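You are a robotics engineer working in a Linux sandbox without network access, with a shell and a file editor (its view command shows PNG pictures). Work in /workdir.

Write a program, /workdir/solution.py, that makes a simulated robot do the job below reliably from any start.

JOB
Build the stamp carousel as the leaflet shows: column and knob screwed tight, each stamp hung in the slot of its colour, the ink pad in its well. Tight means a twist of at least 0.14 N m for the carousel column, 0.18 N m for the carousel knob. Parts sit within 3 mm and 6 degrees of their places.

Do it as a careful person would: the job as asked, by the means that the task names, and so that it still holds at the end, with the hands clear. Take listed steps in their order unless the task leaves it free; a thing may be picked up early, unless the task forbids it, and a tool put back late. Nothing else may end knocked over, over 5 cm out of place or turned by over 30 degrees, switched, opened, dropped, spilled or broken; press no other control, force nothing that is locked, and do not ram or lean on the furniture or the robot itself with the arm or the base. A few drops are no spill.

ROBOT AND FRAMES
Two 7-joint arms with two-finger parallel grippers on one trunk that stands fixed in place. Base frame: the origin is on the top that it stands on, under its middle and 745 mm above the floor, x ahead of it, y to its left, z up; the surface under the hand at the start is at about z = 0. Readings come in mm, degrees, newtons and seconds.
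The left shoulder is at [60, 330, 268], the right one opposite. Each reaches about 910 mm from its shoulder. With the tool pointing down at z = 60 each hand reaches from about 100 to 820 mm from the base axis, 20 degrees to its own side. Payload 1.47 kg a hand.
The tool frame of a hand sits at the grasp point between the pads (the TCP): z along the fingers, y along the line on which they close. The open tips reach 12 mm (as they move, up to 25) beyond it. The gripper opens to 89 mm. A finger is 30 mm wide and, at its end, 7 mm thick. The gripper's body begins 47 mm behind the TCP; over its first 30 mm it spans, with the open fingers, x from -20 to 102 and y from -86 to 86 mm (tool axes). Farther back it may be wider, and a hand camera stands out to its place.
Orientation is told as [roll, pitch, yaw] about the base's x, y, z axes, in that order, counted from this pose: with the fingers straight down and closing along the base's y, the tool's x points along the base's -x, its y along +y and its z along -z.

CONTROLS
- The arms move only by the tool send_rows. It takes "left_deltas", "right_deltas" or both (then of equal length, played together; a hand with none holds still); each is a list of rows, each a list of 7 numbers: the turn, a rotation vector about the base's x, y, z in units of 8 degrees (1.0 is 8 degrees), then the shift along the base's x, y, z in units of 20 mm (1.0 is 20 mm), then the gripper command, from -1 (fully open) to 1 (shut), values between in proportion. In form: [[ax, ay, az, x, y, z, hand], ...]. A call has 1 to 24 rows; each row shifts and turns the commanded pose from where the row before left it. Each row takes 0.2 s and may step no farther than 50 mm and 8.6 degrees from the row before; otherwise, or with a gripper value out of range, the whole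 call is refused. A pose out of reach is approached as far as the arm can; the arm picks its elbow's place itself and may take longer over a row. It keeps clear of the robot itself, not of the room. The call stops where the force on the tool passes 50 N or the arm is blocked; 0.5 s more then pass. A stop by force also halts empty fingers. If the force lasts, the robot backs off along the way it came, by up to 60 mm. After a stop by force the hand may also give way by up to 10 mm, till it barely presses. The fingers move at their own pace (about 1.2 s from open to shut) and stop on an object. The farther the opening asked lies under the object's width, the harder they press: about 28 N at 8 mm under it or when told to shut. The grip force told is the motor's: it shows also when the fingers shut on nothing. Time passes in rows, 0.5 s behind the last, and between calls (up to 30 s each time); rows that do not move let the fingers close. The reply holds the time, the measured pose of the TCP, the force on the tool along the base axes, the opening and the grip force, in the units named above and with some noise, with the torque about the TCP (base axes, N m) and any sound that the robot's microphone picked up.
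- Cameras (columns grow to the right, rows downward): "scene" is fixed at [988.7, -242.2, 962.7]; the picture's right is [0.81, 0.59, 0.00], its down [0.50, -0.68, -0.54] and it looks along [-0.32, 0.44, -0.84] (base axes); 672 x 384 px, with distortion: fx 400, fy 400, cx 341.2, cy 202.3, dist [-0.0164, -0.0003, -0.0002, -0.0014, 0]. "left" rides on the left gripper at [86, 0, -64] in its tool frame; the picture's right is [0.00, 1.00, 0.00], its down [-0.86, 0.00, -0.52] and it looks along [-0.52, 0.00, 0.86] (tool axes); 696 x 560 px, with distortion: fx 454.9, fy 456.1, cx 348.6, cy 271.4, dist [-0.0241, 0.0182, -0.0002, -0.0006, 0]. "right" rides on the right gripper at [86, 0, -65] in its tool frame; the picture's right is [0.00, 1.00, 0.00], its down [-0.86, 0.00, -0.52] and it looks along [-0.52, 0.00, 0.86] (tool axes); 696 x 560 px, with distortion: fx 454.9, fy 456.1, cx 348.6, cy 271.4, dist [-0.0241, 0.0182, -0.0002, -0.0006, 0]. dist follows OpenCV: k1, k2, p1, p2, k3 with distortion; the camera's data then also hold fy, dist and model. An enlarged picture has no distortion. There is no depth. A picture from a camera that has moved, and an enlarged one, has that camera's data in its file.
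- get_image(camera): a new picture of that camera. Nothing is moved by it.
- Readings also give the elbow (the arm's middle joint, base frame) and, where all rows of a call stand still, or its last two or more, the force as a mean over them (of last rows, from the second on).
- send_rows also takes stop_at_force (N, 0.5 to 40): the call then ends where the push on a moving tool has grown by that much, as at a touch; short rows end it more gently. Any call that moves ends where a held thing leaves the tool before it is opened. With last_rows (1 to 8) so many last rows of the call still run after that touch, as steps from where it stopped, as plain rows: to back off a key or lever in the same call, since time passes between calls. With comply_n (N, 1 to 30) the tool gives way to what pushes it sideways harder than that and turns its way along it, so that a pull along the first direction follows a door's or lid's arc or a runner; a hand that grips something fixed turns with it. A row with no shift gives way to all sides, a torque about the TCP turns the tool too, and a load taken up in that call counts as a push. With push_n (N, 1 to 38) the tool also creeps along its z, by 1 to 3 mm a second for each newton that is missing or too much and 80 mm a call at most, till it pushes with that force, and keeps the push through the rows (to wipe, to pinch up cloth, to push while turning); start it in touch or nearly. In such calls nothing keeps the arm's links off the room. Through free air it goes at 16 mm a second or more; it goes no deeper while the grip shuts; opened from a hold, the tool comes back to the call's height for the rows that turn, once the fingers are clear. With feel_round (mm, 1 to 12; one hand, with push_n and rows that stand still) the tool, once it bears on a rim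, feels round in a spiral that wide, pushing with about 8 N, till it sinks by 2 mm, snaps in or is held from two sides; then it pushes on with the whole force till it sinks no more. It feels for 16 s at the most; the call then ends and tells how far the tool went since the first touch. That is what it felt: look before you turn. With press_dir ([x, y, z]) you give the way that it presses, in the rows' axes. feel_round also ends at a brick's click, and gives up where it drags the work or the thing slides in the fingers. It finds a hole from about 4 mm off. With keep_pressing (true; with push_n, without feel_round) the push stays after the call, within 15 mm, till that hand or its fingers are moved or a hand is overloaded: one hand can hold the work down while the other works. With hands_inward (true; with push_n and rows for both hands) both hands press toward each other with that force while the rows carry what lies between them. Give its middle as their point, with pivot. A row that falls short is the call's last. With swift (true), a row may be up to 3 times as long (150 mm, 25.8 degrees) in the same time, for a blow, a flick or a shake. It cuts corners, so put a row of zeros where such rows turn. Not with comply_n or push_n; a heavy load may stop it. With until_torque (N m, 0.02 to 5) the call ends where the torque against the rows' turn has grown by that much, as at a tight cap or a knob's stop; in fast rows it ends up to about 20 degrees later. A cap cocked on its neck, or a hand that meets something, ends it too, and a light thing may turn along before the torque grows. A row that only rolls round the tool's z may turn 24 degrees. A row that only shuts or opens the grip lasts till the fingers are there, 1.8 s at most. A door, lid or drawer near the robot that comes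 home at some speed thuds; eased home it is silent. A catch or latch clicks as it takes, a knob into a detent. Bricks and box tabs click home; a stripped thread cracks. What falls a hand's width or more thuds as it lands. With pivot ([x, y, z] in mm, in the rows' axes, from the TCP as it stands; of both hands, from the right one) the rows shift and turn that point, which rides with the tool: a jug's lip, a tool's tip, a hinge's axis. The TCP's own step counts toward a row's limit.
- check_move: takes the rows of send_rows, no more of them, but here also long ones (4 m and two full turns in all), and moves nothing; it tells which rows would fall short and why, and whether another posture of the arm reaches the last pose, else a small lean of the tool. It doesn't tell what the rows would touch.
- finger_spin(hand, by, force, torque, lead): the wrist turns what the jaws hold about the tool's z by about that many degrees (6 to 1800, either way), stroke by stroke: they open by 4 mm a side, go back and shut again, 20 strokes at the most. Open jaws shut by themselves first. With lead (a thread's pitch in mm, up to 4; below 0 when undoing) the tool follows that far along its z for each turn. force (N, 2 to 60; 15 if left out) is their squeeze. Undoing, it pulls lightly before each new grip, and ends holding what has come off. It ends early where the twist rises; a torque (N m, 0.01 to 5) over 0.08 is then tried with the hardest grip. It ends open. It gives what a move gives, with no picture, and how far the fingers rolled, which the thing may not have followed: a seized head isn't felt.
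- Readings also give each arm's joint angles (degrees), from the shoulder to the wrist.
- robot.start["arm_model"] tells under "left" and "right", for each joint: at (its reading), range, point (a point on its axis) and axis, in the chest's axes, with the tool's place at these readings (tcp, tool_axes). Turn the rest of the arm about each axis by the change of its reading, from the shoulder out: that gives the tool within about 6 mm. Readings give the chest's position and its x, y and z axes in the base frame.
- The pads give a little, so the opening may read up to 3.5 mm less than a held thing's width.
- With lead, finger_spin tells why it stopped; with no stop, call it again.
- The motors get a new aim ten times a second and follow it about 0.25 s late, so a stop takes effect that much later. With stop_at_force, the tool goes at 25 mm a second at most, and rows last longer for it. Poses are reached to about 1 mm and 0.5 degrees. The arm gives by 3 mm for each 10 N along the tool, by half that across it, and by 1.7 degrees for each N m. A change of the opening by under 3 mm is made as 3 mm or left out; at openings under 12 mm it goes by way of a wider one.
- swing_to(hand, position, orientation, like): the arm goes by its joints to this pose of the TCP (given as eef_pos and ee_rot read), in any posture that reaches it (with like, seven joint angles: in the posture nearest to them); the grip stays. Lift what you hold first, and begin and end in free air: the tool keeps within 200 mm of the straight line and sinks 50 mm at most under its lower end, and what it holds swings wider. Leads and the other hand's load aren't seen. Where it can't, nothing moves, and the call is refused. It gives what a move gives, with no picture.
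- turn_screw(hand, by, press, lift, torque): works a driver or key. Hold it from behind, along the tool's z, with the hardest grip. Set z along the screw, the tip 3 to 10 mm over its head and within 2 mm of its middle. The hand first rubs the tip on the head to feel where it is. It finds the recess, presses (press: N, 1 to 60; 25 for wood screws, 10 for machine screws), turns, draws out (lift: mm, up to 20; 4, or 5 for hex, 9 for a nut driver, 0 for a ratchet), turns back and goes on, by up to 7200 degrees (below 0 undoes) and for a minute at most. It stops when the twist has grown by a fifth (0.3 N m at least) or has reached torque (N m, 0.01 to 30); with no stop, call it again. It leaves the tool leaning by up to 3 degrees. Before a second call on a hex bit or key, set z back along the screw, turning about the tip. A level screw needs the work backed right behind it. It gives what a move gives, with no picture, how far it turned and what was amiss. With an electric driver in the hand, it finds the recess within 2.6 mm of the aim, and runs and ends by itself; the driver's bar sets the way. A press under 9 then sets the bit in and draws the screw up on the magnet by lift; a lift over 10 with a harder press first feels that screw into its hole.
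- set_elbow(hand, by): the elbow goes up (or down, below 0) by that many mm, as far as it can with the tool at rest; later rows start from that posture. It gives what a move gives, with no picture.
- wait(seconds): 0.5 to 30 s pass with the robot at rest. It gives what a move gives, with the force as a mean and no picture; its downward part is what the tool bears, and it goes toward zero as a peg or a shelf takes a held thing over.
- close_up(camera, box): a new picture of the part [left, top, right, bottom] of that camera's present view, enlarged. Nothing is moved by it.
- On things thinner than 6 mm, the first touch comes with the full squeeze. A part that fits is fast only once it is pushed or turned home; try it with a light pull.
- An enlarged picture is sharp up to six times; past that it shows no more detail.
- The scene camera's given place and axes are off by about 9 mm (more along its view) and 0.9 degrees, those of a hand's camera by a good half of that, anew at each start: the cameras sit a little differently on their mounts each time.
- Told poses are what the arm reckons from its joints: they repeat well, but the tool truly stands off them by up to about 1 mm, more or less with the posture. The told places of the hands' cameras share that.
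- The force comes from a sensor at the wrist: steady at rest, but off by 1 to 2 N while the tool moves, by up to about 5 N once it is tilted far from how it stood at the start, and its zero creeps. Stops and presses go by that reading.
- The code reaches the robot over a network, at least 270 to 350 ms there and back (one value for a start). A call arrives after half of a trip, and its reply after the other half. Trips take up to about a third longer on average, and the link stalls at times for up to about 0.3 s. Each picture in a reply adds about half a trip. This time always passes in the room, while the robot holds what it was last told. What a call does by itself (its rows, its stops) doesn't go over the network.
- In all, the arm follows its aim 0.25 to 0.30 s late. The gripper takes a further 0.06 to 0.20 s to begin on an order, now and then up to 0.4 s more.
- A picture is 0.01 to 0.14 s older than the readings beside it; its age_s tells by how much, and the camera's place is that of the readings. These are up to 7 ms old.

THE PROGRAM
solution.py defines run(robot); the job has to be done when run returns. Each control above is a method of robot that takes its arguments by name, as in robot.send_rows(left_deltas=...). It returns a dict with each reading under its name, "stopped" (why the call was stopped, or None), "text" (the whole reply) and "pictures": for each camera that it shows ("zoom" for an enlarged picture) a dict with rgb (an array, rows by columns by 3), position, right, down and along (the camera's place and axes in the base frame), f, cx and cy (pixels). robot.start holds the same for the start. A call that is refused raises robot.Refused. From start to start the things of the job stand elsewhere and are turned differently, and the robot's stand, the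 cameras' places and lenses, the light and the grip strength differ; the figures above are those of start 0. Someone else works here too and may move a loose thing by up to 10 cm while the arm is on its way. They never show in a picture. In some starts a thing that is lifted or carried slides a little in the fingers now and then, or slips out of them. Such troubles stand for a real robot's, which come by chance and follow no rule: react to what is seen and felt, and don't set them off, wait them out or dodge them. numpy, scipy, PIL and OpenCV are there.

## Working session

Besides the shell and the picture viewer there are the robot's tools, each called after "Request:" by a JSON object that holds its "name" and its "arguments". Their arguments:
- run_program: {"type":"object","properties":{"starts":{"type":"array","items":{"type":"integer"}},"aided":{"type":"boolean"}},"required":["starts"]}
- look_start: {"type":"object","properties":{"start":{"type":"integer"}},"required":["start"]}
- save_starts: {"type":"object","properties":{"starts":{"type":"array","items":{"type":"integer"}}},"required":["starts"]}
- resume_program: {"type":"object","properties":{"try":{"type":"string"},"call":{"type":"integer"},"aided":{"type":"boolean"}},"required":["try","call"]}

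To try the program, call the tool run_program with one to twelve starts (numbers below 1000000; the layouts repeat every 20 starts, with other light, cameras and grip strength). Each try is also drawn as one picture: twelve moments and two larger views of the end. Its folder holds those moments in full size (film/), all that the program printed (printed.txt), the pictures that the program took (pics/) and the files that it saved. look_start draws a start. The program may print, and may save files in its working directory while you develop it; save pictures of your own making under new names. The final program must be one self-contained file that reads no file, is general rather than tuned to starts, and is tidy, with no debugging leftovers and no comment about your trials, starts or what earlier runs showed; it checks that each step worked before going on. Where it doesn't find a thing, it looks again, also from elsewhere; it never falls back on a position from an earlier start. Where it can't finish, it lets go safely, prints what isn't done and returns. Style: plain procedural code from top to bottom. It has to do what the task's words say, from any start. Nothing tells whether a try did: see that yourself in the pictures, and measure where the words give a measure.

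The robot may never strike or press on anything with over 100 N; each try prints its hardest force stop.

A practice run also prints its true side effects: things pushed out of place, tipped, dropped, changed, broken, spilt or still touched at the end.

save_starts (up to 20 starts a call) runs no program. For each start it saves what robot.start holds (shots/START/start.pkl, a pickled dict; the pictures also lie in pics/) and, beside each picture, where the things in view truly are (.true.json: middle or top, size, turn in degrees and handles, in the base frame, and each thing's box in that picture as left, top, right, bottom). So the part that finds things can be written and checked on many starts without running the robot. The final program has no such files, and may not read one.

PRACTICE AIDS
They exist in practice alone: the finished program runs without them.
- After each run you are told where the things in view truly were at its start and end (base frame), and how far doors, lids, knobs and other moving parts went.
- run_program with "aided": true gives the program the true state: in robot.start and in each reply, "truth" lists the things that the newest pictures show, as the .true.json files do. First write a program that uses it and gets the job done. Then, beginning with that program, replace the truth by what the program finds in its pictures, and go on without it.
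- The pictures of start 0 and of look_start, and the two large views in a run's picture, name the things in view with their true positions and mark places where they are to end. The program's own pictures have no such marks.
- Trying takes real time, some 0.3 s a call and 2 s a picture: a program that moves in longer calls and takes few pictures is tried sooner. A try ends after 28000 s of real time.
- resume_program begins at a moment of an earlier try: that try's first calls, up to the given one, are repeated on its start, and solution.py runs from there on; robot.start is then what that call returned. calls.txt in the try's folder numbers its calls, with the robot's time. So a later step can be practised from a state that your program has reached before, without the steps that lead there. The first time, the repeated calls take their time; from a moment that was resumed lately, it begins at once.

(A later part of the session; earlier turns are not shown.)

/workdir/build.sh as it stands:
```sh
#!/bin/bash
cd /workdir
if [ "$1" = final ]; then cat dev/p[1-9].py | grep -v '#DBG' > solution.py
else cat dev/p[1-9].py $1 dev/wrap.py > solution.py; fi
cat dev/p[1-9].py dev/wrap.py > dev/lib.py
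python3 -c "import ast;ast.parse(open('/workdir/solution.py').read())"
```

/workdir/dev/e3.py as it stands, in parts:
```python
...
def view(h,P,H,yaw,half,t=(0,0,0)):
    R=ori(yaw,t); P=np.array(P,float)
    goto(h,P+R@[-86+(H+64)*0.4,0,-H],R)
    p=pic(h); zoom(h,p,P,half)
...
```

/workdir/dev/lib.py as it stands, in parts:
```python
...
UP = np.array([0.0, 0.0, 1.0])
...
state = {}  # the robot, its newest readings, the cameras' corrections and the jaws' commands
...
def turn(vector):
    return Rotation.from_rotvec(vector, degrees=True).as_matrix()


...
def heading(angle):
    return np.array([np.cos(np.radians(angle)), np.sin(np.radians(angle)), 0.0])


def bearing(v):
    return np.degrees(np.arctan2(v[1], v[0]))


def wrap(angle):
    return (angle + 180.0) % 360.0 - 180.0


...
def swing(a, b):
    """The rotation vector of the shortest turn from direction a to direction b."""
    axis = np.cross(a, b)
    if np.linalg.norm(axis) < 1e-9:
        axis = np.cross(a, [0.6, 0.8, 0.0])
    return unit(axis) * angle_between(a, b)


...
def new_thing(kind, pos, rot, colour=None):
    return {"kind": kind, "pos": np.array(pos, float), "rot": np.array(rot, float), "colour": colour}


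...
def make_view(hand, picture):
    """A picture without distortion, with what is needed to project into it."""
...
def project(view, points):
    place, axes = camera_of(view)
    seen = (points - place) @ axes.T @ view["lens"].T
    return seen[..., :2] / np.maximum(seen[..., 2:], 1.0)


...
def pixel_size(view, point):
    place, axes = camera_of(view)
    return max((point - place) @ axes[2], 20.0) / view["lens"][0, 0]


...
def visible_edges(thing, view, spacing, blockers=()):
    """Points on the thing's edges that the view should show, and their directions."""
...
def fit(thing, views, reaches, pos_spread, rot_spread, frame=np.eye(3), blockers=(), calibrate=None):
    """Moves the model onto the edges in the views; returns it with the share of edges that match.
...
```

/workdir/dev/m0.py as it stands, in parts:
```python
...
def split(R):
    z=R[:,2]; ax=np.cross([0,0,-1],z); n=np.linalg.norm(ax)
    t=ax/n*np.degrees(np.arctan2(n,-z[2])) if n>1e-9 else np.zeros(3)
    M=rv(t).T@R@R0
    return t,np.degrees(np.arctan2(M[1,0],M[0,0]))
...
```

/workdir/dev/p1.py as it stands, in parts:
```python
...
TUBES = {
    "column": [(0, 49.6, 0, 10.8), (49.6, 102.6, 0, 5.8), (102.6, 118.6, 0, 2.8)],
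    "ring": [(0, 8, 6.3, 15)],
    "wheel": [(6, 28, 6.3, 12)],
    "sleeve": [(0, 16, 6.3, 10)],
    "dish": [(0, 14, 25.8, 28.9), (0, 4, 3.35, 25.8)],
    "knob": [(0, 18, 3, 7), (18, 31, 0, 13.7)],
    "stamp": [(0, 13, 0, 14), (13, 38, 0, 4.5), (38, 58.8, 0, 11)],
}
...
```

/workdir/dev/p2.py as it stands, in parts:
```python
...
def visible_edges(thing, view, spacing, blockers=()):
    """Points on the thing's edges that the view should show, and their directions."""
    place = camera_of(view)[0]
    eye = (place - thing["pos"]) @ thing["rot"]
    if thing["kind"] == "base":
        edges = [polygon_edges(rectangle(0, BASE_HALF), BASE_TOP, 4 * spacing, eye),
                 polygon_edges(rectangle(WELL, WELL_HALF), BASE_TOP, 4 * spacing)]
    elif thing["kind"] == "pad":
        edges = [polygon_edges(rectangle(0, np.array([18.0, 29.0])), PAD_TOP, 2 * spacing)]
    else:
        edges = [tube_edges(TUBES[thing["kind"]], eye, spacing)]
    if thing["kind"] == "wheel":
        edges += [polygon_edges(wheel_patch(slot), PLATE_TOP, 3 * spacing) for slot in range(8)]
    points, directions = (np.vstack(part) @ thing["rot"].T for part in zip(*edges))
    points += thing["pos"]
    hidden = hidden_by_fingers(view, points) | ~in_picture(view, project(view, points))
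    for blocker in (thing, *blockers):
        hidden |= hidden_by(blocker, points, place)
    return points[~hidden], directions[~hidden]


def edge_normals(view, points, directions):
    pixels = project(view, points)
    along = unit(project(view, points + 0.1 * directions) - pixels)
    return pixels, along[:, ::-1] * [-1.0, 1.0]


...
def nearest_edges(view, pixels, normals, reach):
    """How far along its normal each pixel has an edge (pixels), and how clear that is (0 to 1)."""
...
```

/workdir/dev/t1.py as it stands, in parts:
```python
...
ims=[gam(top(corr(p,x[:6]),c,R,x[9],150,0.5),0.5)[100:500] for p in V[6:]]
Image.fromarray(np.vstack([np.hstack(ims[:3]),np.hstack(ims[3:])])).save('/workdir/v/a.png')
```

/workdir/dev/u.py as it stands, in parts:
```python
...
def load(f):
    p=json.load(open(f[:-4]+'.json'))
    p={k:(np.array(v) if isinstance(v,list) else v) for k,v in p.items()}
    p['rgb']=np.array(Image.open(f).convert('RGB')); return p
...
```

```bash
cd /workdir && cat > dev/off.py <<'EOF'
"""Offline helpers: replay pictures of a run into views."""
import sys, pickle, glob, os, json, numpy as np, cv2
sys.path.insert(0, '/workdir/dev')
import lib
from lib import *
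from PIL import Image
def load_run(d, only=None):
    L = pickle.load(open(d + '/log.pkl', 'rb'))
    state.update(gain={}, mount={'left': np.zeros(6), 'right': np.zeros(6)}, jaws={'left': -1, 'right': -1}, truth={}, log=[])
    views = []; T = {}
    for i, (name, k, rd, tr, pics) in enumerate(L['log']):
        if tr: 
            for t in tr: T.setdefault(t['name'], t)
        if name in ('get_image', 'close_up'):
            for c, p in pics.items():
                f = '%s/pics/%03d_%s.png' % (d, i + 1, c)
                if not os.path.exists(f): print('missing', f); continue
                if only is not None and (i + 1) not in only and k['camera'] in state['gain']: continue
                state['readings'] = rd
                v = make_view(k['camera'], dict(p, rgb=np.array(Image.open(f).convert('RGB'))))
                v['n'] = i + 1; v['zoom'] = c == 'zoom'; v['truth'] = {t['name']: t for t in tr or []}
                views.append(v)
    return L, views, T
KIND = {'carousel base': 'base', 'column': 'column', 'ring': 'ring', 'wheel': 'wheel', 'sleeve': 'sleeve', 'dish': 'dish', 'knob': 'knob', 'office': 'stamp', 'pad tin': 'pad'}
def short(name):
    k = next(v for a, v in KIND.items() if a in name)
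    return name.split()[0] if k == 'stamp' else k
def true_thing(t):
    k = next(v for a, v in KIND.items() if a in t['name'])
    R = turn(UP * t['yaw'])
    if t['tilt'] > 150: R = turn([180, 0, 0])
    return new_thing(k, np.array(t['centre']) - R[:, 2] * t['size'][2] / 2, R, t['name'].split()[0] if k == 'stamp' else None)
def draw(view, ths, crop=None, scale=1.0, blockers=()):
    im = np.clip(view['rgb'], 0, 255).astype(np.uint8)
    im = (255 * (im / 255.) ** 0.8).astype(np.uint8)
    o = np.zeros(2)
    if crop is not None:
        c = project(view, crop[0]); r = crop[1] / pixel_size(view, crop[0]); scale = crop[2] / (2 * r); o = c - r
        M = np.array([[scale, 0, -o[0] * scale], [0, scale, -o[1] * scale]]); im = cv2.warpAffine(im, M, (crop[2], crop[2]), flags=cv2.INTER_CUBIC)
    elif scale != 1:
        M = np.array([[scale, 0, 0], [0, scale, 0.]]); im = cv2.warpAffine(im, M, (int(im.shape[1] * scale), int(im.shape[0] * scale)), flags=cv2.INTER_CUBIC)
    for th in ths:
        p, d = visible_edges(th, view, 1.5, blockers)
        for q in (project(view, p) - o) * scale:
            if 0 <= q[0] < im.shape[1] - 1 and 0 <= q[1] < im.shape[0] - 1: im[int(round(q[1])), int(round(q[0]))] = (0, 255, 255)
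    return im
def sheet(ims, f, cols=4):
    h = max(i.shape[0] for i in ims); w = max(i.shape[1] for i in ims); rows = (len(ims) + cols - 1) // cols
    S = np.zeros((rows * h, cols * w, 3), np.uint8)
    for k, i in enumerate(ims): S[k // cols * h:k // cols * h + i.shape[0], k % cols * w:k % cols * w + i.shape[1]] = i
    Image.fromarray(S).save(f)
F = lib._fmt
EOF
./build.sh dev/e5.py; cat > dev/t5.py <<'EOF'
from off import *
import time
for s in (1,2,4,8,10,13,16,19):
    L,V,T=load_run('/workdir/runs/008_start%d'%s)
    base=true_thing(T['stamp carousel base']); wide=[v for v in V if v['hand']=='left' and not v['zoom']]
    for sel in ([1,2,3,4,5,6],[1,3,5],[2,4,6]):
        state['mount']['left']=np.zeros(6); t=time.time()
        b,m=fit(base,[wide[i] for i in sel],(12,8,4,2,1),(20,20,0.01),(0.01,0.01,5),calibrate='left')
        print(s,sel,F(b['pos']-base['pos']),'%.2f'%wrap(bearing(b['rot'][:,0])-T['stamp carousel base']['yaw']),'%.2f'%m,np.round(state['mount']['left'],2),'%.1fs'%(time.time()-t))
EOF
cd dev && python3 t5.py
```

```text
missing /workdir/runs/008_start1/pics/005_right.png
missing /workdir/runs/008_start1/pics/008_right.png
missing /workdir/runs/008_start1/pics/012_right.png
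missing /workdir/runs/008_start1/pics/016_left.png
missing /workdir/runs/008_start1/pics/019_left.png
missing /workdir/runs/008_start1/pics/022_left.png
missing /workdir/runs/008_start1/pics/025_left.png
missing /workdir/runs/008_start1/pics/034_left.png
missing /workdir/runs/008_start1/pics/036_left.png
missing /workdir/runs/008_start1/pics/041_left.png
missing /workdir/runs/008_start1/pics/044_zoom.png
missing /workdir/runs/008_start1/pics/047_zoom.png
missing /workdir/runs/008_start1/pics/049_zoom.png
missing /workdir/runs/008_start1/pics/053_zoom.png
missing /workdir/runs/008_start1/pics/056_zoom.png
missing /workdir/runs/008_start1/pics/060_zoom.png
missing /workdir/runs/008_start1/pics/063_zoom.png
missing /workdir/runs/008_start1/pics/065_zoom.png
missing /workdir/runs/008_start1/pics/068_zoom.png
missing /workdir/runs/008_start1/pics/072_zoom.png
missing /workdir/runs/008_start1/pics/079_zoom.png
missing /workdir/runs/008_start1/pics/082_zoom.png
missing /workdir/runs/008_start1/pics/090_zoom.png
missing /workdir/runs/008_start1/pics/094_zoom.png
missing /workdir/runs/008_start1/pics/098_zoom.png
missing /workdir/runs/008_start1/pics/101_zoom.pngTraceback (most recent call last):
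  File "/workdir/dev/t5.py", line 8, in <module>
    b,m=fit(base,[wide[i] for i in sel],(12,8,4,2,1),(20,20,0.01),(0.01,0.01,5),calibrate='left')
                  ~~~~^^^
IndexError: list index out of range
```

```bash
cd /workdir && head -30 runs/008_start1/calls.txt | cut -c1-150; python3 -c "
import pickle
L=pickle.load(open('runs/008_start1/log.pkl','rb'))
for i,l in enumerate(L['log'][:20]): print(i,l[0],list(l[4].keys()))
"; cat runs/008_start1/pics/006_right.json
```

```text
1 0.9 s send_rows
2 2.1 s send_rows
3 7.7 s send_rows
4 10.5 s send_rows
5 10.8 s get_image
6 16.6 s send_rows
7 18.8 s send_rows
8 19.1 s get_image
9 23.2 s send_rows
10 23.5 s get_image
11 27.7 s send_rows
12 28.0 s get_image
13 31.0 s send_rows
14 34.2 s send_rows
15 35.3 s set_elbow
16 35.5 s get_image
17 37.9 s send_rows
18 39.0 s set_elbow
19 39.3 s get_image
20 42.0 s send_rows
21 43.4 s set_elbow
22 43.6 s get_image
23 46.3 s send_rows
24 47.4 s set_elbow
25 47.7 s get_image
26 50.4 s send_rows
27 51.6 s set_elbow
28 51.9 s get_image
29 54.5 s send_rows
30 55.6 s set_elbow
0 send_rows []
1 send_rows []
2 send_rows []
3 send_rows []
4 get_image ['right']
5 send_rows []
6 send_rows []
7 get_image ['right']
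8 send_rows []
9 get_image ['right']
10 send_rows []
11 get_image ['right']
12 send_rows []
13 send_rows []
14 set_elbow []
15 get_image ['left']
16 send_rows []
17 set_elbow []
18 get_image ['left']
19 send_rows []
{"position": [518.1, -345.9, 363.5], "right": [-1.0, -0.0, -0.0002], "down": [-0.0002, 0.8564, 0.5163], "along": [0.0002, 0.5163, -0.8564], "f": 454.9, "cx": 348.6, "cy": 271.4, "fy": 456.1, "dist": [-0.0241, 0.0182, -0.0002, -0.0006, 0], "model": "radial", "age_s": 0.041}
```

```bash
cd /workdir && python3 - <<'EOF'
s=open('dev/off.py').read()
s=s.replace("""    views = []; T = {}
""","""    views = []; T = {}
    files = [f for f in sorted(glob.glob(d + '/pics/*.png'), key=lambda f: int(os.path.basename(f).split('_')[0])) if not os.path.basename(f).startswith('000')]
""").replace("""                f = '%s/pics/%03d_%s.png' % (d, i + 1, c)
                if not os.path.exists(f): print('missing', f); continue
""","""                f = files.pop(0); assert f.endswith(c + '.png'), (f, c)
""")
open('dev/off.py','w').write(s)
EOF
cd dev && python3 t5.py
```

```text
1 [1, 2, 3, 4, 5, 6] [-0.1 0.3 0.0] 0.01 0.99 [-0.49  6.8   0.12 -0.17  0.11 -0.44] 0.2s
1 [1, 3, 5] [0.1 0.4 -0.0] 0.27 1.00 [-1.26  6.22  0.04 -0.25  0.26 -0.66] 0.0s
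1 [2, 4, 6] [-0.1 0.4 -0.0] -0.24 1.00 [ 0.1   6.35 -0.1  -0.23 -0.04 -0.25] 0.0s
2 [1, 2, 3, 4, 5, 6] [0.7 0.2 0.0] -0.11 0.99 [-0.57 -5.15 -5.41  0.35  0.02 -0.26] 0.1s
2 [1, 3, 5] [0.7 0.2 0.0] -0.14 0.99 [-0.28 -5.58 -5.48  0.28 -0.01 -0.25] 0.0s
2 [2, 4, 6] [0.6 0.2 0.0] -0.12 0.99 [-0.48 -5.07 -5.41  0.36  0.   -0.26] 0.0s
4 [1, 2, 3, 4, 5, 6] [-0.2 0.6 0.0] 0.10 0.99 [ 0.92  1.91 -3.37 -0.13 -0.15 -0.11] 0.1s
4 [1, 3, 5] [-0.2 0.7 -0.0] 0.13 1.00 [ 0.24  1.61 -3.21 -0.18 -0.06 -0.14] 0.0s
4 [2, 4, 6] [-0.1 0.6 -0.0] -0.03 1.00 [ 1.27  2.03 -3.47 -0.09 -0.23 -0.01] 0.0s
8 [1, 2, 3, 4, 5, 6] [0.2 -0.4 0.0] 0.29 0.99 [ 1.23 -0.06  1.39 -0.31 -0.1  -0.39] 0.1s
8 [1, 3, 5] [0.3 -0.4 0.0] 0.33 0.99 [ 0.72  0.17  1.53 -0.27 -0.03 -0.42] 0.0s
8 [2, 4, 6] [0.1 -0.4 0.0] 0.37 0.99 [ 0.84 -0.    1.28 -0.31 -0.02 -0.45] 0.0s
10 [1, 2, 3, 4, 5, 6] [-1.6 -0.2 0.0] -0.00 0.98 [-3.94 -4.52 -5.91  0.25 -0.12 -0.55] 0.1s
10 [1, 3, 5] [-1.5 -0.1 0.0] 0.08 1.00 [-2.57 -4.45 -6.18  0.27 -0.29 -0.62] 0.0s
10 [2, 4, 6] [-1.6 -0.3 0.0] 0.11 0.97 [-4.44 -4.94 -5.72  0.16 -0.01 -0.65] 0.0s
13 [1, 2, 3, 4, 5, 6] [0.1 -0.7 -0.0] -0.43 0.96 [ 0.5   3.06 -4.96 -0.41  0.02  0.63] 0.1s
13 [1, 3, 5] [0.1 -0.9 -0.0] -0.60 0.96 [ 1.98  3.   -5.   -0.42 -0.2   0.74] 0.0s
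13 [2, 4, 6] [0.0 -0.6 -0.0] -0.44 0.98 [ 0.52  2.84 -5.07 -0.45  0.01  0.63] 0.0s
16 [1, 2, 3, 4, 5, 6] [1.6 0.6 -0.0] 0.20 0.97 [-1.    3.23 -3.76  0.1   0.25  0.14] 0.1s
16 [1, 3, 5] [2.1 0.6 -0.0] 0.41 1.00 [-1.1   2.93 -4.27  0.07  0.33 -0.06] 0.0s
16 [2, 4, 6] [1.3 0.5 -0.0] 0.18 0.98 [-0.48  3.42 -3.81  0.13  0.15  0.12] 0.0s
19 [1, 2, 3, 4, 5, 6] [0.1 0.8 -0.0] -0.28 0.96 [-8.6   5.73  1.95 -0.22 -0.72 -0.13] 0.1s
19 [1, 3, 5] [0.3 3.9 0.0] 0.77 0.52 [-4.15 -1.72  4.1  -1.1  -0.71 -0.94] 0.0s
19 [2, 4, 6] [0.7 -1.5 -0.0] 1.44 0.86 [-9.38  5.5   2.16 -0.34 -0.01 -1.66] 0.0s
```

```bash
cd /workdir && cat > dev/t6.py <<'EOF'
from off import *
import time
MOUNT={}
for s in (1,2,4,8,10,13,16,19):
    L,V,T=load_run('/workdir/runs/008_start%d'%s)
    base=true_thing(T['stamp carousel base']); wide=[v for v in V if v['hand']=='left' and not v['zoom']]
    b,m=fit(base,wide[1:7],(20,12,8,4,2,1),(20,20,0.01),(0.01,0.01,5),calibrate='left')
    w=true_thing(T['slotted wheel']); rv=[v for v in V if v['hand']=='right']
    w2,m=fit(w,rv[1:],(14,10,6,4,2,1),(20,20,.01),(1,1,5),calibrate='right')
    print(s,'right',F(w2['pos']-w['pos']),'%.2f'%m,np.round(state['mount']['right'],2), 'base',F(b['pos']-base['pos']))
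    MOUNT[s]=dict(state['mount'])
    names=[l.split('VIEW ')[1].rsplit(' ',1)[0] for l in open('/workdir/runs/008_start%d/out.txt'%s) if 'VIEW' in l]
    Z=[v for v in V if v['hand']=='left'][10:]
    ims=[]
    for n in dict.fromkeys(names):
        t=next(t for k,t in T.items() if n in k)
        if 3<t['tilt']<170: continue
        vs=[v for v,a in zip(Z,names) if a==n]; th=true_thing(t)
        out=[]
        for sel in ([vs]+[[v] for v in vs]):
            f,m=fit(th,sel,(3,2,1,.5),(5,5,3 if len(sel)>1 else .01),(.01,.01,5))
            out.append('%s %.2f'%(F(f['pos']-th['pos']),m))
            if len(sel)>1: ims+=[draw(v,[f],(np.array(t['centre']),max(t['size'])*.6+5,400)) for v in vs]
        print('   ',n.ljust(20),*out)
    if s in(2,4): sheet(ims,'/workdir/v/f%d.png'%s,4)
pickle.dump(MOUNT,open('/workdir/dev/mount008.pkl','wb'))
EOF
cd dev && python3 t6.py
```

```text
1 right [-0.5 0.0 -0.0] 0.91 [-5.51  2.82 -5.28 -0.06 -0.52  0.61] base [-0.1 0.3 0.0]
    column               [0.7 -0.7 0.2] 0.75 [0.8 -0.6 -0.0] 0.81 [0.3 -0.7 -0.0] 0.73
    ring                 [0.6 -0.2 0.8] 1.00 [0.8 -0.6 0.0] 1.00 [0.9 -0.1 0.0] 1.00
    wheel                [0.4 -0.6 -0.1] 0.94 [0.6 -0.7 -0.0] 0.92 [0.3 -0.4 -0.0] 0.97
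    sleeve               [0.7 -0.5 1.2] 0.95 [0.8 -0.9 0.0] 0.96 [-0.2 -0.6 0.0] 0.95
    dish                 [0.5 -0.1 0.8] 0.93 [0.8 -0.6 0.0] 0.94 [0.5 0.1 0.0] 0.95
    pad tin              [0.5 -0.1 -0.6] 0.72 [0.2 0.1 0.0] 0.81 [0.2 -0.8 0.0] 0.81
    red office stamp     [-0.1 1.0 0.1] 0.89 [0.1 1.0 -0.0] 0.91 [-0.3 1.0 -0.0] 0.93
2 right [0.4 -0.3 0.0] 0.89 [-4.37 -4.43 -8.52 -0.78 -0.36  0.19] base [0.7 0.2 0.0]
    column               [0.3 -0.3 0.7] 0.79 [0.2 -0.9 0.0] 0.73 [-0.0 -0.3 -0.0] 0.82
    ring                 [0.3 -0.2 1.1] 1.00 [0.5 -0.8 0.0] 1.00 [0.8 0.1 -0.0] 0.99
    wheel                [0.2 -0.2 0.7] 0.93 [-0.0 -0.7 0.0] 0.94 [0.1 -0.0 0.0] 0.92
    sleeve               [0.8 -0.4 1.3] 1.00 [0.8 -1.8 0.0] 1.00 [2.0 -0.4 0.0] 0.99
    knob                 [0.3 -0.1 1.1] 0.71 [0.3 -0.9 -0.0] 0.79 [0.9 0.1 -0.0] 0.80
    pad tin              [-0.2 0.5 2.8] 0.81 [-0.4 -0.4 -0.0] 0.81 [0.9 -0.5 0.0] 0.81
    red office stamp     [0.1 -0.0 0.3] 0.84 [0.2 -0.0 -0.0] 0.87 [-0.1 -0.3 -0.0] 0.89
4 right [0.1 0.2 0.0] 0.92 [-2.35 -7.4  -8.16  0.02  0.    0.03] base [-0.2 0.6 0.0]
    column               [0.4 0.0 0.1] 0.73 [0.6 0.2 0.0] 0.83 [0.1 -0.0 -0.0] 0.75
    ring                 [0.3 0.9 1.6] 1.00 [0.8 0.0 0.0] 0.99 [0.9 1.2 0.0] 1.00
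    wheel                [0.5 0.8 0.6] 0.93 [0.6 0.4 -0.0] 0.91 [0.8 0.8 0.0] 0.96
    sleeve               [0.5 0.1 1.3] 0.68 [0.4 -0.3 0.0] 0.36 [-0.2 0.3 0.0] 0.99
    dish                 [0.6 0.7 1.2] 0.90 [0.9 -0.1 0.0] 0.90 [0.9 1.0 0.0] 0.91
    pad tin              [0.5 1.3 0.7] 0.81 [0.5 -0.8 0.0] 0.81 [0.3 0.9 0.0] 0.81
    red office stamp     [0.2 0.3 0.5] 0.86 [0.6 0.3 -0.0] 0.91 [0.1 0.4 -0.0] 0.93
8 right [-0.6 0.5 -0.0] 0.90 [-2.54  0.35 -4.1  -0.24  0.03  0.29] base [0.2 -0.4 0.0]
    column               [0.5 -0.5 1.2] 0.79 [0.3 -1.2 0.0] 0.80 [0.0 -0.3 -0.0] 0.80
    ring                 [0.4 -0.1 1.4] 1.00 [0.7 -0.8 0.0] 0.99 [0.9 0.2 0.0] 1.00
    wheel                [0.0 -0.4 0.8] 0.77 [0.3 -1.2 0.0] 0.92 [0.1 -0.1 -0.0] 0.96
    sleeve               [0.2 -0.0 1.4] 0.99 [0.6 -0.9 0.0] 1.00 [0.6 0.3 0.0] 1.00
    dish                 [0.1 -0.1 1.2] 0.95 [0.4 -0.8 0.0] 0.94 [0.4 0.1 0.0] 0.96
    knob                 [0.4 0.1 0.9] 0.67 [0.8 -1.0 -0.0] 0.78 [1.0 0.3 -0.0] 0.72
    red office stamp     [0.7 0.7 0.4] 0.85 [0.8 0.8 -0.0] 0.89 [0.6 0.3 -0.0] 0.89
10 right [-0.5 -0.6 -0.0] 0.90 [-0.08 -2.64 -8.5  -0.05 -0.12  0.39] base [-1.6 -0.2 0.0]
    column               [0.3 -0.1 0.7] 0.68 [0.4 -0.1 0.0] 0.79 [-0.7 -0.1 -0.0] 0.78
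    ring                 [-0.2 0.9 0.9] 1.00 [0.2 0.4 0.0] 0.99 [0.1 1.2 -0.0] 1.00
    wheel                [-0.5 0.2 -0.2] 0.91 [-0.4 0.2 -0.0] 0.92 [-0.8 0.3 -0.0] 0.94
    sleeve               [-0.1 0.6 0.7] 1.00 [0.3 0.1 0.0] 1.00 [0.1 0.8 -0.0] 1.00
    knob                 [-0.3 1.1 0.3] 0.66 [-0.2 0.6 -0.0] 0.80 [-0.4 1.4 -0.0] 0.75
    red office stamp     [-0.5 0.1 0.7] 0.71 [-0.5 0.4 -0.0] 0.88 [-0.7 -0.5 -0.0] 0.86
13 right [-0.1 0.9 0.0] 0.89 [-4.19  0.57  2.02  0.    0.77 -0.21] base [0.1 -0.7 -0.0]
    column               [-0.2 -0.4 -0.0] 0.83 [-0.2 -0.5 -0.0] 0.82 [-0.2 -0.4 -0.0] 0.83
    ring                 [-0.0 -0.4 0.4] 1.00 [0.1 -0.6 0.0] 1.00 [0.1 -0.3 0.0] 0.99
    sleeve               [-0.4 -0.3 1.3] 0.99 [-0.3 -1.0 0.0] 0.99 [0.2 -0.2 0.0] 0.99
    dish                 [-0.3 -0.4 1.1] 0.95 [-0.2 -1.1 0.0] 0.95 [0.3 -0.4 0.0] 0.95
    pad tin              [0.1 0.7 1.5] 0.81 [0.7 0.3 0.0] 0.81 [-0.3 0.4 0.0] 0.81
    red office stamp     [-0.1 -0.4 -0.3] 0.93 [-0.2 -0.3 -0.0] 0.93 [-0.1 -0.5 -0.0] 0.95
16 right [0.1 -0.4 0.0] 0.91 [-8.26 -4.71 -4.9   0.21  0.08 -0.22] base [1.6 0.6 -0.0]
    column               [1.4 -0.2 1.5] 0.76 [1.2 -1.1 0.0] 0.79 [0.8 -0.1 0.0] 0.78
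    ring                 [1.8 -0.2 1.1] 0.98 [2.0 -0.7 0.0] 1.00 [2.3 -0.0 0.0] 0.97
    wheel                [1.7 -0.8 1.2] 0.91 [1.6 -1.4 0.0] 0.93 [1.1 -0.7 0.0] 0.90
    sleeve               [1.2 -0.6 1.4] 1.00 [1.1 -1.3 0.0] 1.00 [0.6 -0.5 0.0] 1.00
    knob                 [2.4 -0.5 0.8] 0.73 [2.7 -1.3 -0.0] 0.79 [2.8 -0.3 -0.0] 0.77
    red office stamp     [1.2 0.8 0.5] 0.85 [1.3 0.8 -0.0] 0.87 [0.9 0.5 -0.0] 0.91
19 right [-0.5 0.0 -0.0] 0.91 [-4.26  2.27 -7.28 -0.28  0.07  0.39] base [0.1 0.8 -0.0]
    column               [0.5 0.2 1.1] 0.71 [0.6 0.1 0.0] 0.87 [-0.4 0.1 -0.0] 0.75
    ring                 [0.2 1.1 1.8] 0.99 [0.7 0.2 0.0] 1.00 [0.8 1.4 0.0] 0.97
    wheel                [0.7 0.8 0.6] 0.90 [0.8 0.3 -0.0] 0.90 [0.8 0.9 0.0] 0.93
    sleeve               [0.6 0.7 1.6] 0.94 [0.8 0.1 0.0] 0.96 [-0.4 0.5 0.0] 0.92
    dish                 [0.5 0.9 1.4] 0.92 [0.8 -0.1 0.0] 0.94 [1.4 1.2 0.0] 0.90
    knob                 [0.7 1.0 0.9] 0.71 [1.0 0.1 -0.0] 0.74 [1.2 1.3 -0.0] 0.77
    pad tin              [0.0 1.4 1.4] 0.81 [0.4 1.4 -0.0] 0.81 [-0.5 0.9 0.0] 0.81
    red office stamp     [-0.1 1.0 0.9] 0.70 [0.6 0.9 -0.0] 0.77 [-0.3 1.0 0.0] 0.83
```

View /workdir/v/f2.png

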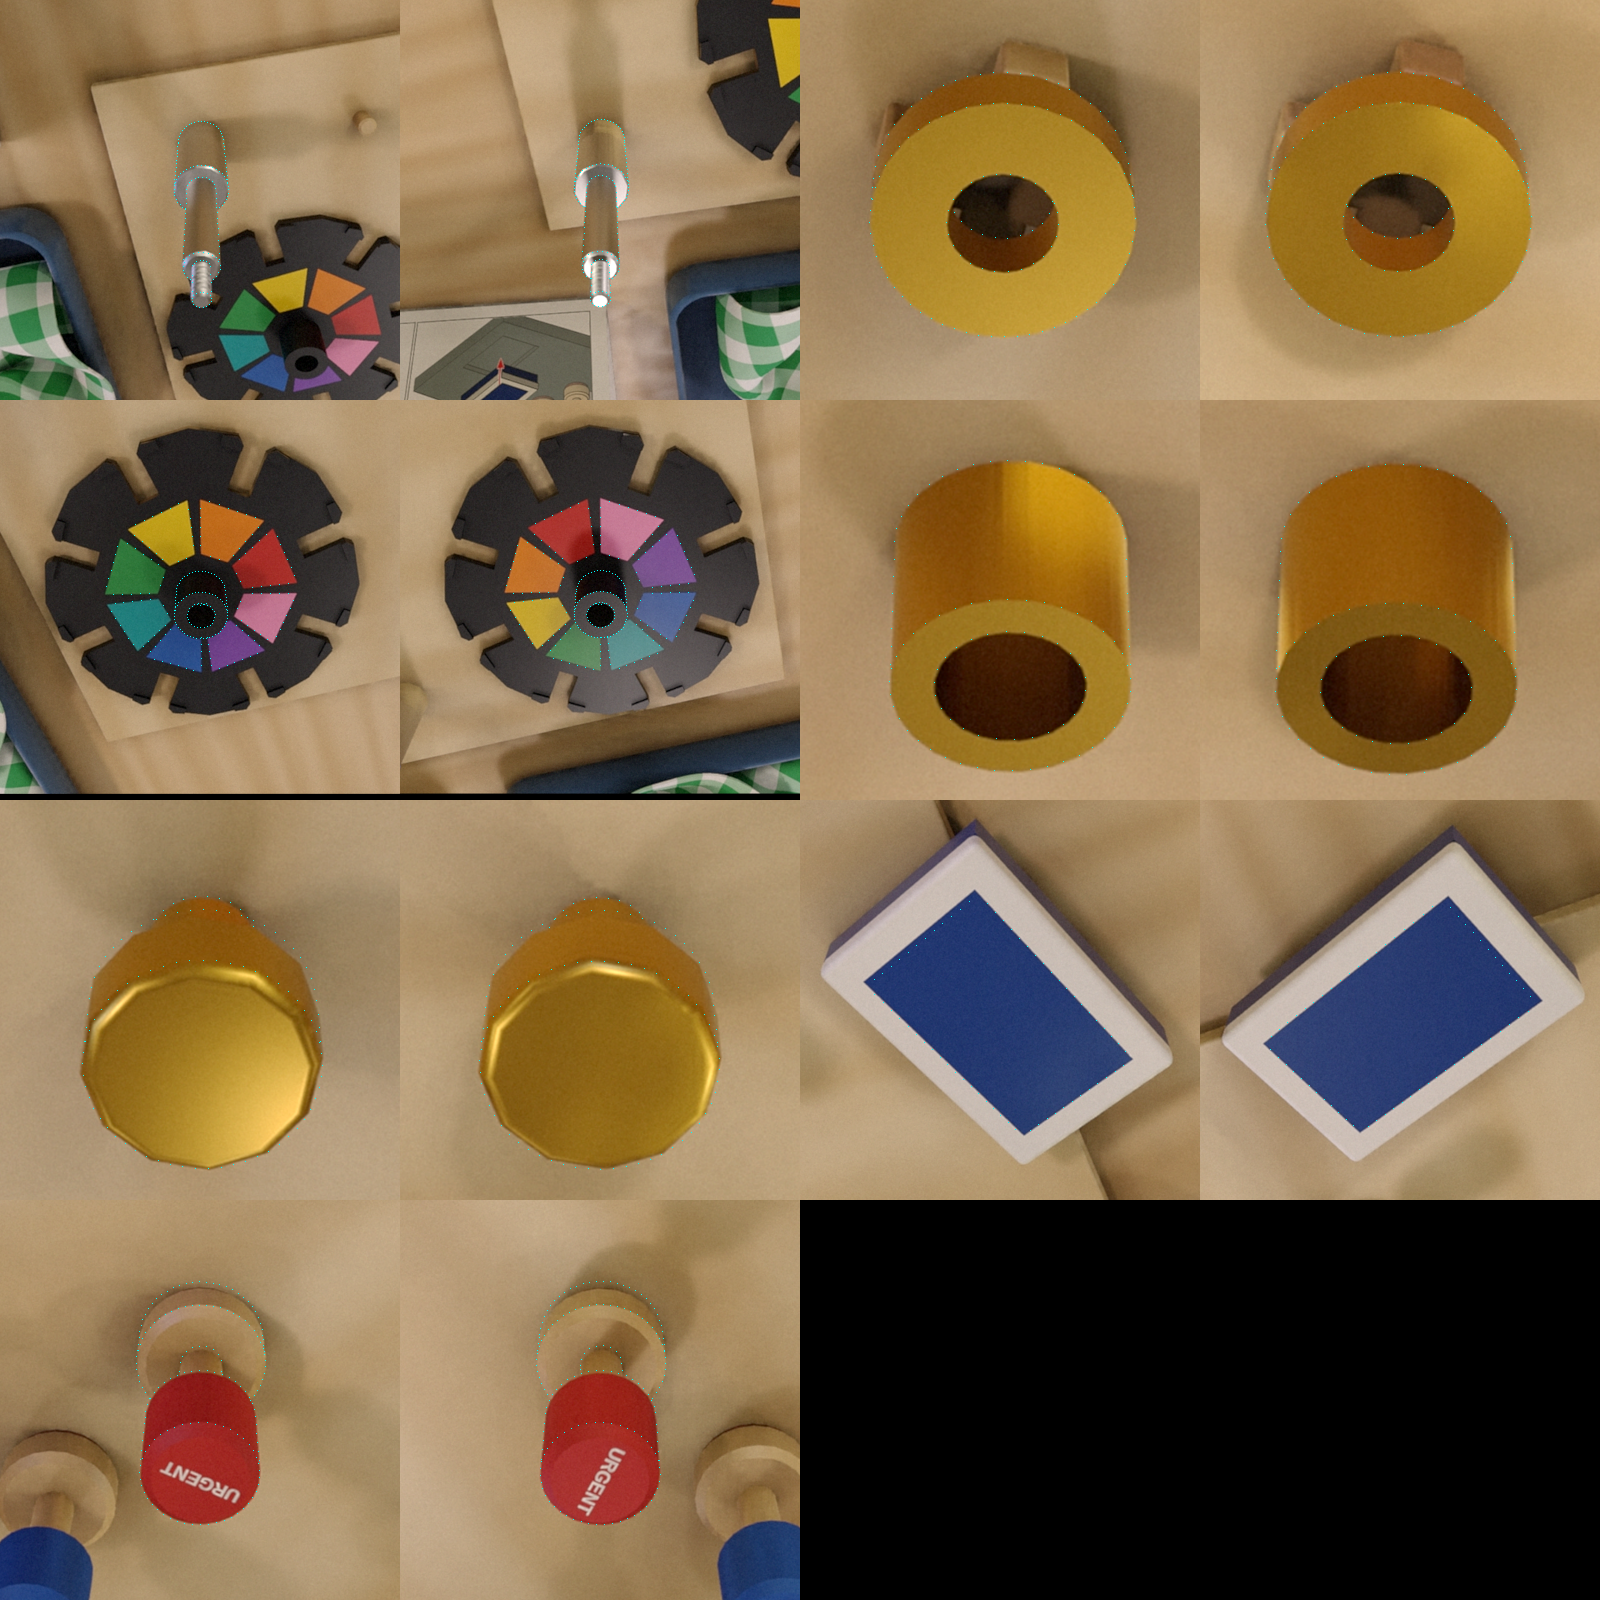

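```bash
cd /workdir && cat > dev/t7.py <<'EOF'
from off import *
M=pickle.load(open('/workdir/dev/mount008.pkl','rb'))
ims=[]
for s in (4,13,10,2,1,8,16,19):
    L,V,T=load_run('/workdir/runs/008_start%d'%s); state['mount']=M[s]
    names=[l.split('VIEW ')[1].rsplit(' ',1)[0] for l in open('/workdir/runs/008_start%d/out.txt'%s) if 'VIEW' in l]
    Z=[v for v in V if v['hand']=='left'][10:]
    for n in dict.fromkeys(names):
        t=next(t for k,t in T.items() if n in k)
        vs=[v for v,a in zip(Z,names) if a==n]; th=true_thing(t)
        if n=='knob' and t['tilt']>170:
            f,m=fit(th,vs,(3,2,1,.5),(5,5,3),(.01,.01,5)); ims+=[draw(v,[f],(np.array(t['centre']),22,500)) for v in vs]; print(F(f),m)
        if 'office' in n and t['tilt']>80 and s in(10,2):
            best=None
            for a in range(0,360,15):
                R=turn(swing(UP,heading(a)*np.cos(.07)-UP*np.sin(.07))); g=new_thing('stamp',np.array(t['centre'])-30*R[:,2],R)
                f,m=fit(g,vs,(4,2,1,.5),(5,5,3),(10,10,10))
                if best is None or m>best[1]: best=f,m
            print(F(best[0]),best[1],t['centre']); ims+=[draw(v,[best[0]],(np.array(t['centre']),38,500)) for v in vs]
        if n=='pad tin' and t['tilt']<2:
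            # label corners by edge lines
            f,m=fit(th,vs,(3,2,1),(5,5,3),(.01,.01,5)); out=[]
            for v in vs:
                for ax in (0,1):
                    tot=0
                    for sg in (-1,1):
                        h=np.array([18,29.]); P=np.zeros((20,3)); P[:,2]=20; P[:,ax]=sg*h[ax]; P[:,1-ax]=np.linspace(-12,12,20); D=np.zeros((20,3)); D[:,1-ax]=1
                        Pw=P@f['rot'].T+f['pos']; px,nr=edge_normals(v,Pw,D@f['rot'].T); ms,_=nearest_edges(v,px,nr,10)
                        e=(project(v,Pw+sg*f['rot'][:,ax])-px); tot+=np.median(ms/(e*nr).sum(1))
                    out.append(h[ax]+tot/2)
            print('pad',np.round(out,2),f['pos'][2]-th['pos'][2])
sheet(ims[:12],'/workdir/v/a.png',4)
EOF
cd dev && python3 t7.py
```

```text
pad [17.96 29.93 17.88 29.95] 0.7097721201400837
pad [17.91 29.88 17.88 29.96] 1.4632916821687498
<stamp  [374.3 482.5 15.2] ax[-0.994 -0.1   -0.05 ] yaw178.8> 0.68 [345.0, 480.0, 13.0]
<stamp  [718.5 551.5 15.1] ax[ 0.996  0.072 -0.061] yaw179.7> 0.8483685220729367 [749.0, 553.0, 13.0]
pad [17.7  29.63 17.74 29.65] 2.7647708964206767
<stamp  [719.6 522.1 15.0] ax[ 0.996  0.075 -0.047] yaw-95.2> 0.8365384615384616 [749.0, 525.0, 13.0]
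<stamp  [600.3 696.2 15.0] ax[ 0.079  0.996 -0.051] yaw-4.5> 0.7448015122873346 [603.0, 726.0, 13.0]
pad [18.06 28.84 18.03 30.19] -0.6921085828794658
pad [17.82 29.83 17.83 29.8 ] 1.4990937713531025
```

View /workdir/v/a.png

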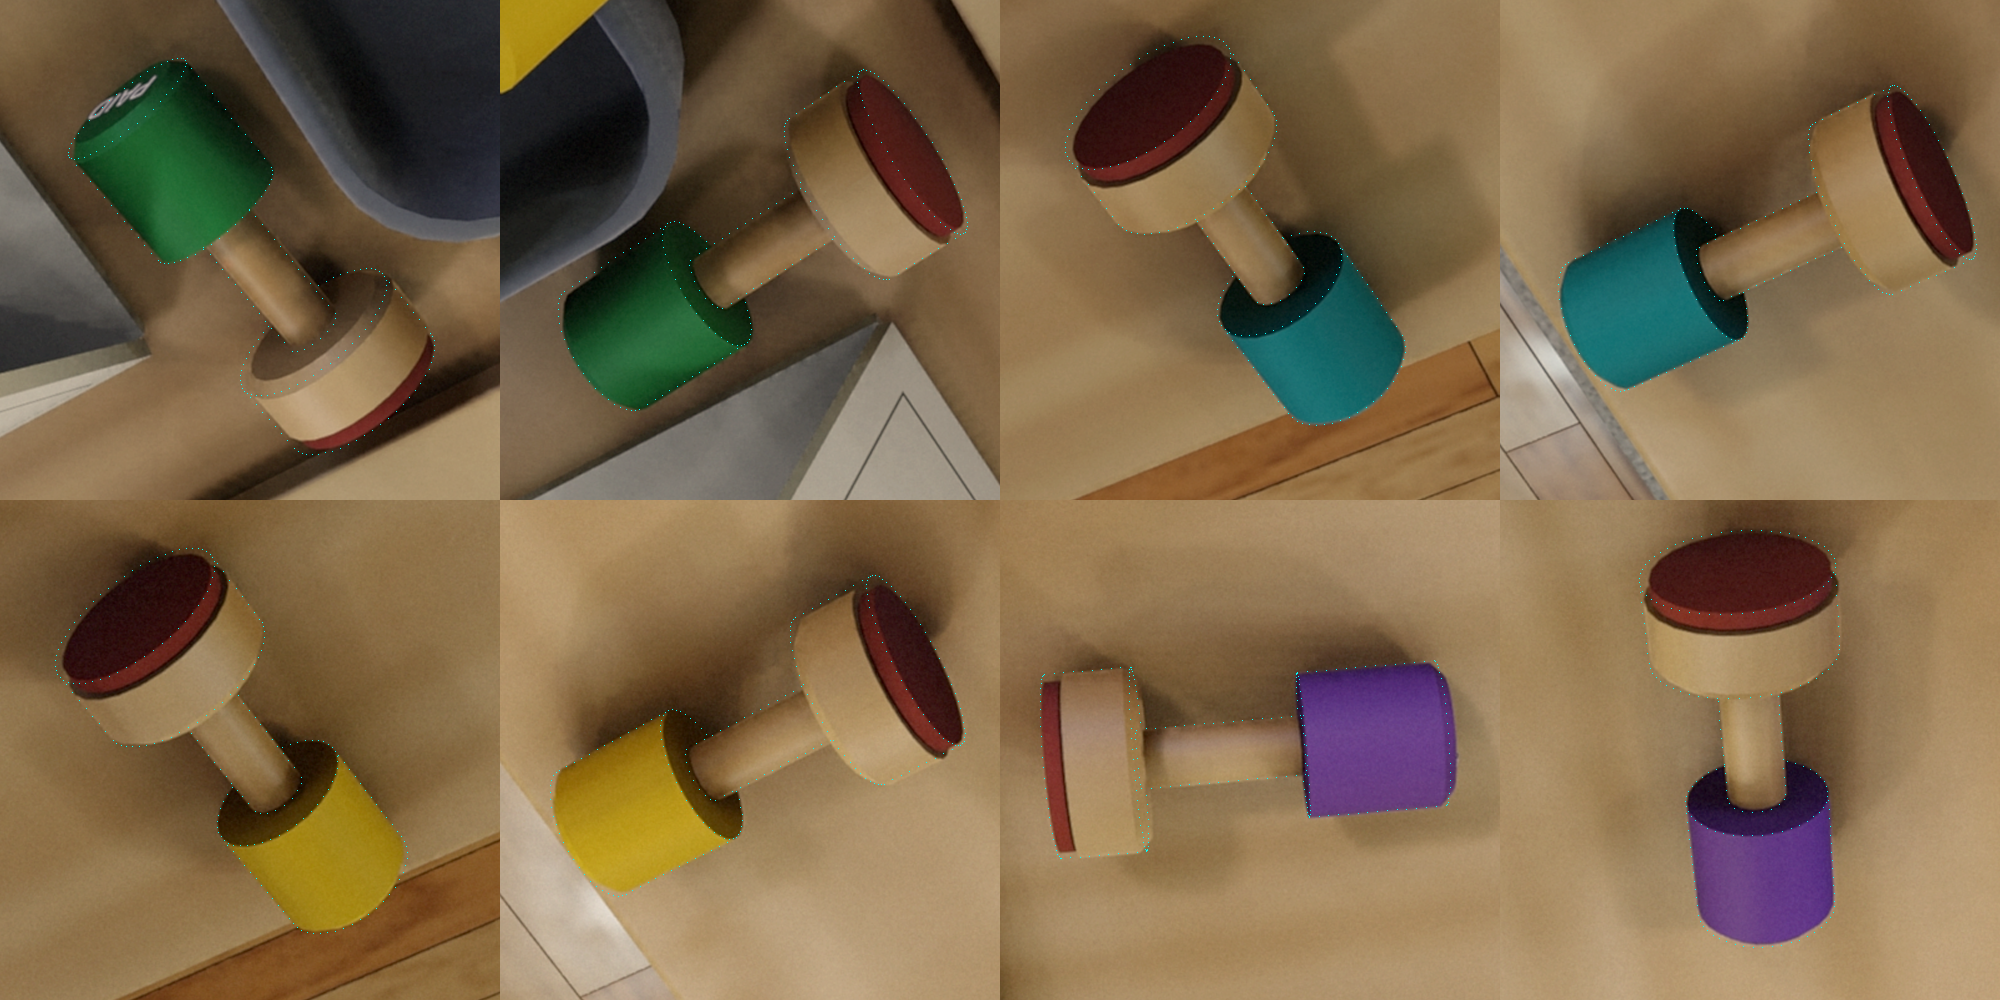

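```bash
cd /workdir && sed -i 's/"stamp": \[(0, 13, 0, 14), (13, 38, 0, 4.5), (38, 58.8, 0, 11)\]/"stamp": [(0, 3, 0, 13), (3, 13.3, 0, 13.9), (13.3, 38, 0, 4.5), (38, 58.6, 0, 11)]/' dev/p1.py && sed -i 's/np.array(\[18.0, 29.0\])/LABEL_HALF/' dev/p2.py && sed -i 's/^PAD_HALF, PAD_TOP = .*/PAD_HALF, LABEL_HALF, PAD_TOP = np.array([25.5, 38.5]), np.array([18.0, 30.0]), 20.0/' dev/p1.py && ./build.sh dev/e5.py && cat > dev/t7.py <<'EOF'
from off import *
M=pickle.load(open('/workdir/dev/mount008.pkl','rb'))
ims=[]
for s in (4,13,2,19):
    L,V,T=load_run('/workdir/runs/008_start%d'%s); state['mount']=M[s]
    names=[l.split('VIEW ')[1].rsplit(' ',1)[0] for l in open('/workdir/runs/008_start%d/out.txt'%s) if 'VIEW' in l]
    Z=[v for v in V if v['hand']=='left'][10:]
    t=T['carousel knob']; print({k:v for k,v in t.items() if k!='box'}, names.count('knob'))
    vs=[v for v,a in zip(Z,names) if a=='knob']; th=true_thing(t)
    TUBES['knob']=[(0,20,3,7),(20,31.2,0,13.7)]
    f,m=fit(th,vs,(3,2,1,.5),(5,5,3),(10,10,5)); ims+=[draw(v,[f],(np.array(t['centre']),22,500)) for v in vs]; print(F(f),m)
sheet(ims[:12],'/workdir/v/a.png',4)
EOF
cd dev && python3 t7.py
```

```text
{'name': 'carousel knob', 'centre': [684.0, -242.0, 16.0], 'size': [28.0, 28.0, 32.0], 'yaw': -42.0, 'tilt': 180, 'foot_top_z': [0.0, 32.0]} 0
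<knob  [684.0 -242.0 32.0] ax[ 0. -0. -1.] yaw0.0> 0.0
{'name': 'carousel knob', 'centre': [747.0, -171.0, 16.0], 'size': [28.0, 28.0, 32.0], 'yaw': -26.0, 'tilt': 180, 'foot_top_z': [0.0, 32.0]} 0
<knob  [747.0 -171.0 32.0] ax[ 0. -0. -1.] yaw0.0> 0.0
{'name': 'carousel knob', 'centre': [603.0, -101.0, 24.0], 'size': [28.0, 28.0, 32.0], 'yaw': -169.0, 'tilt': 0, 'foot_top_z': [8.0, 40.0]} 2
<knob  [602.7 -100.9 9.0] ax[ 0.019 -0.008  1.   ] yaw-169.0> 0.851063829787234
{'name': 'carousel knob', 'centre': [688.0, -47.0, 24.0], 'size': [28.0, 28.0, 32.0], 'yaw': -178.0, 'tilt': 0, 'foot_top_z': [8.0, 40.0]} 2
<knob  [688.6 -45.9 8.8] ax[ 0.007 -0.005  1.   ] yaw-178.0> 0.864
```

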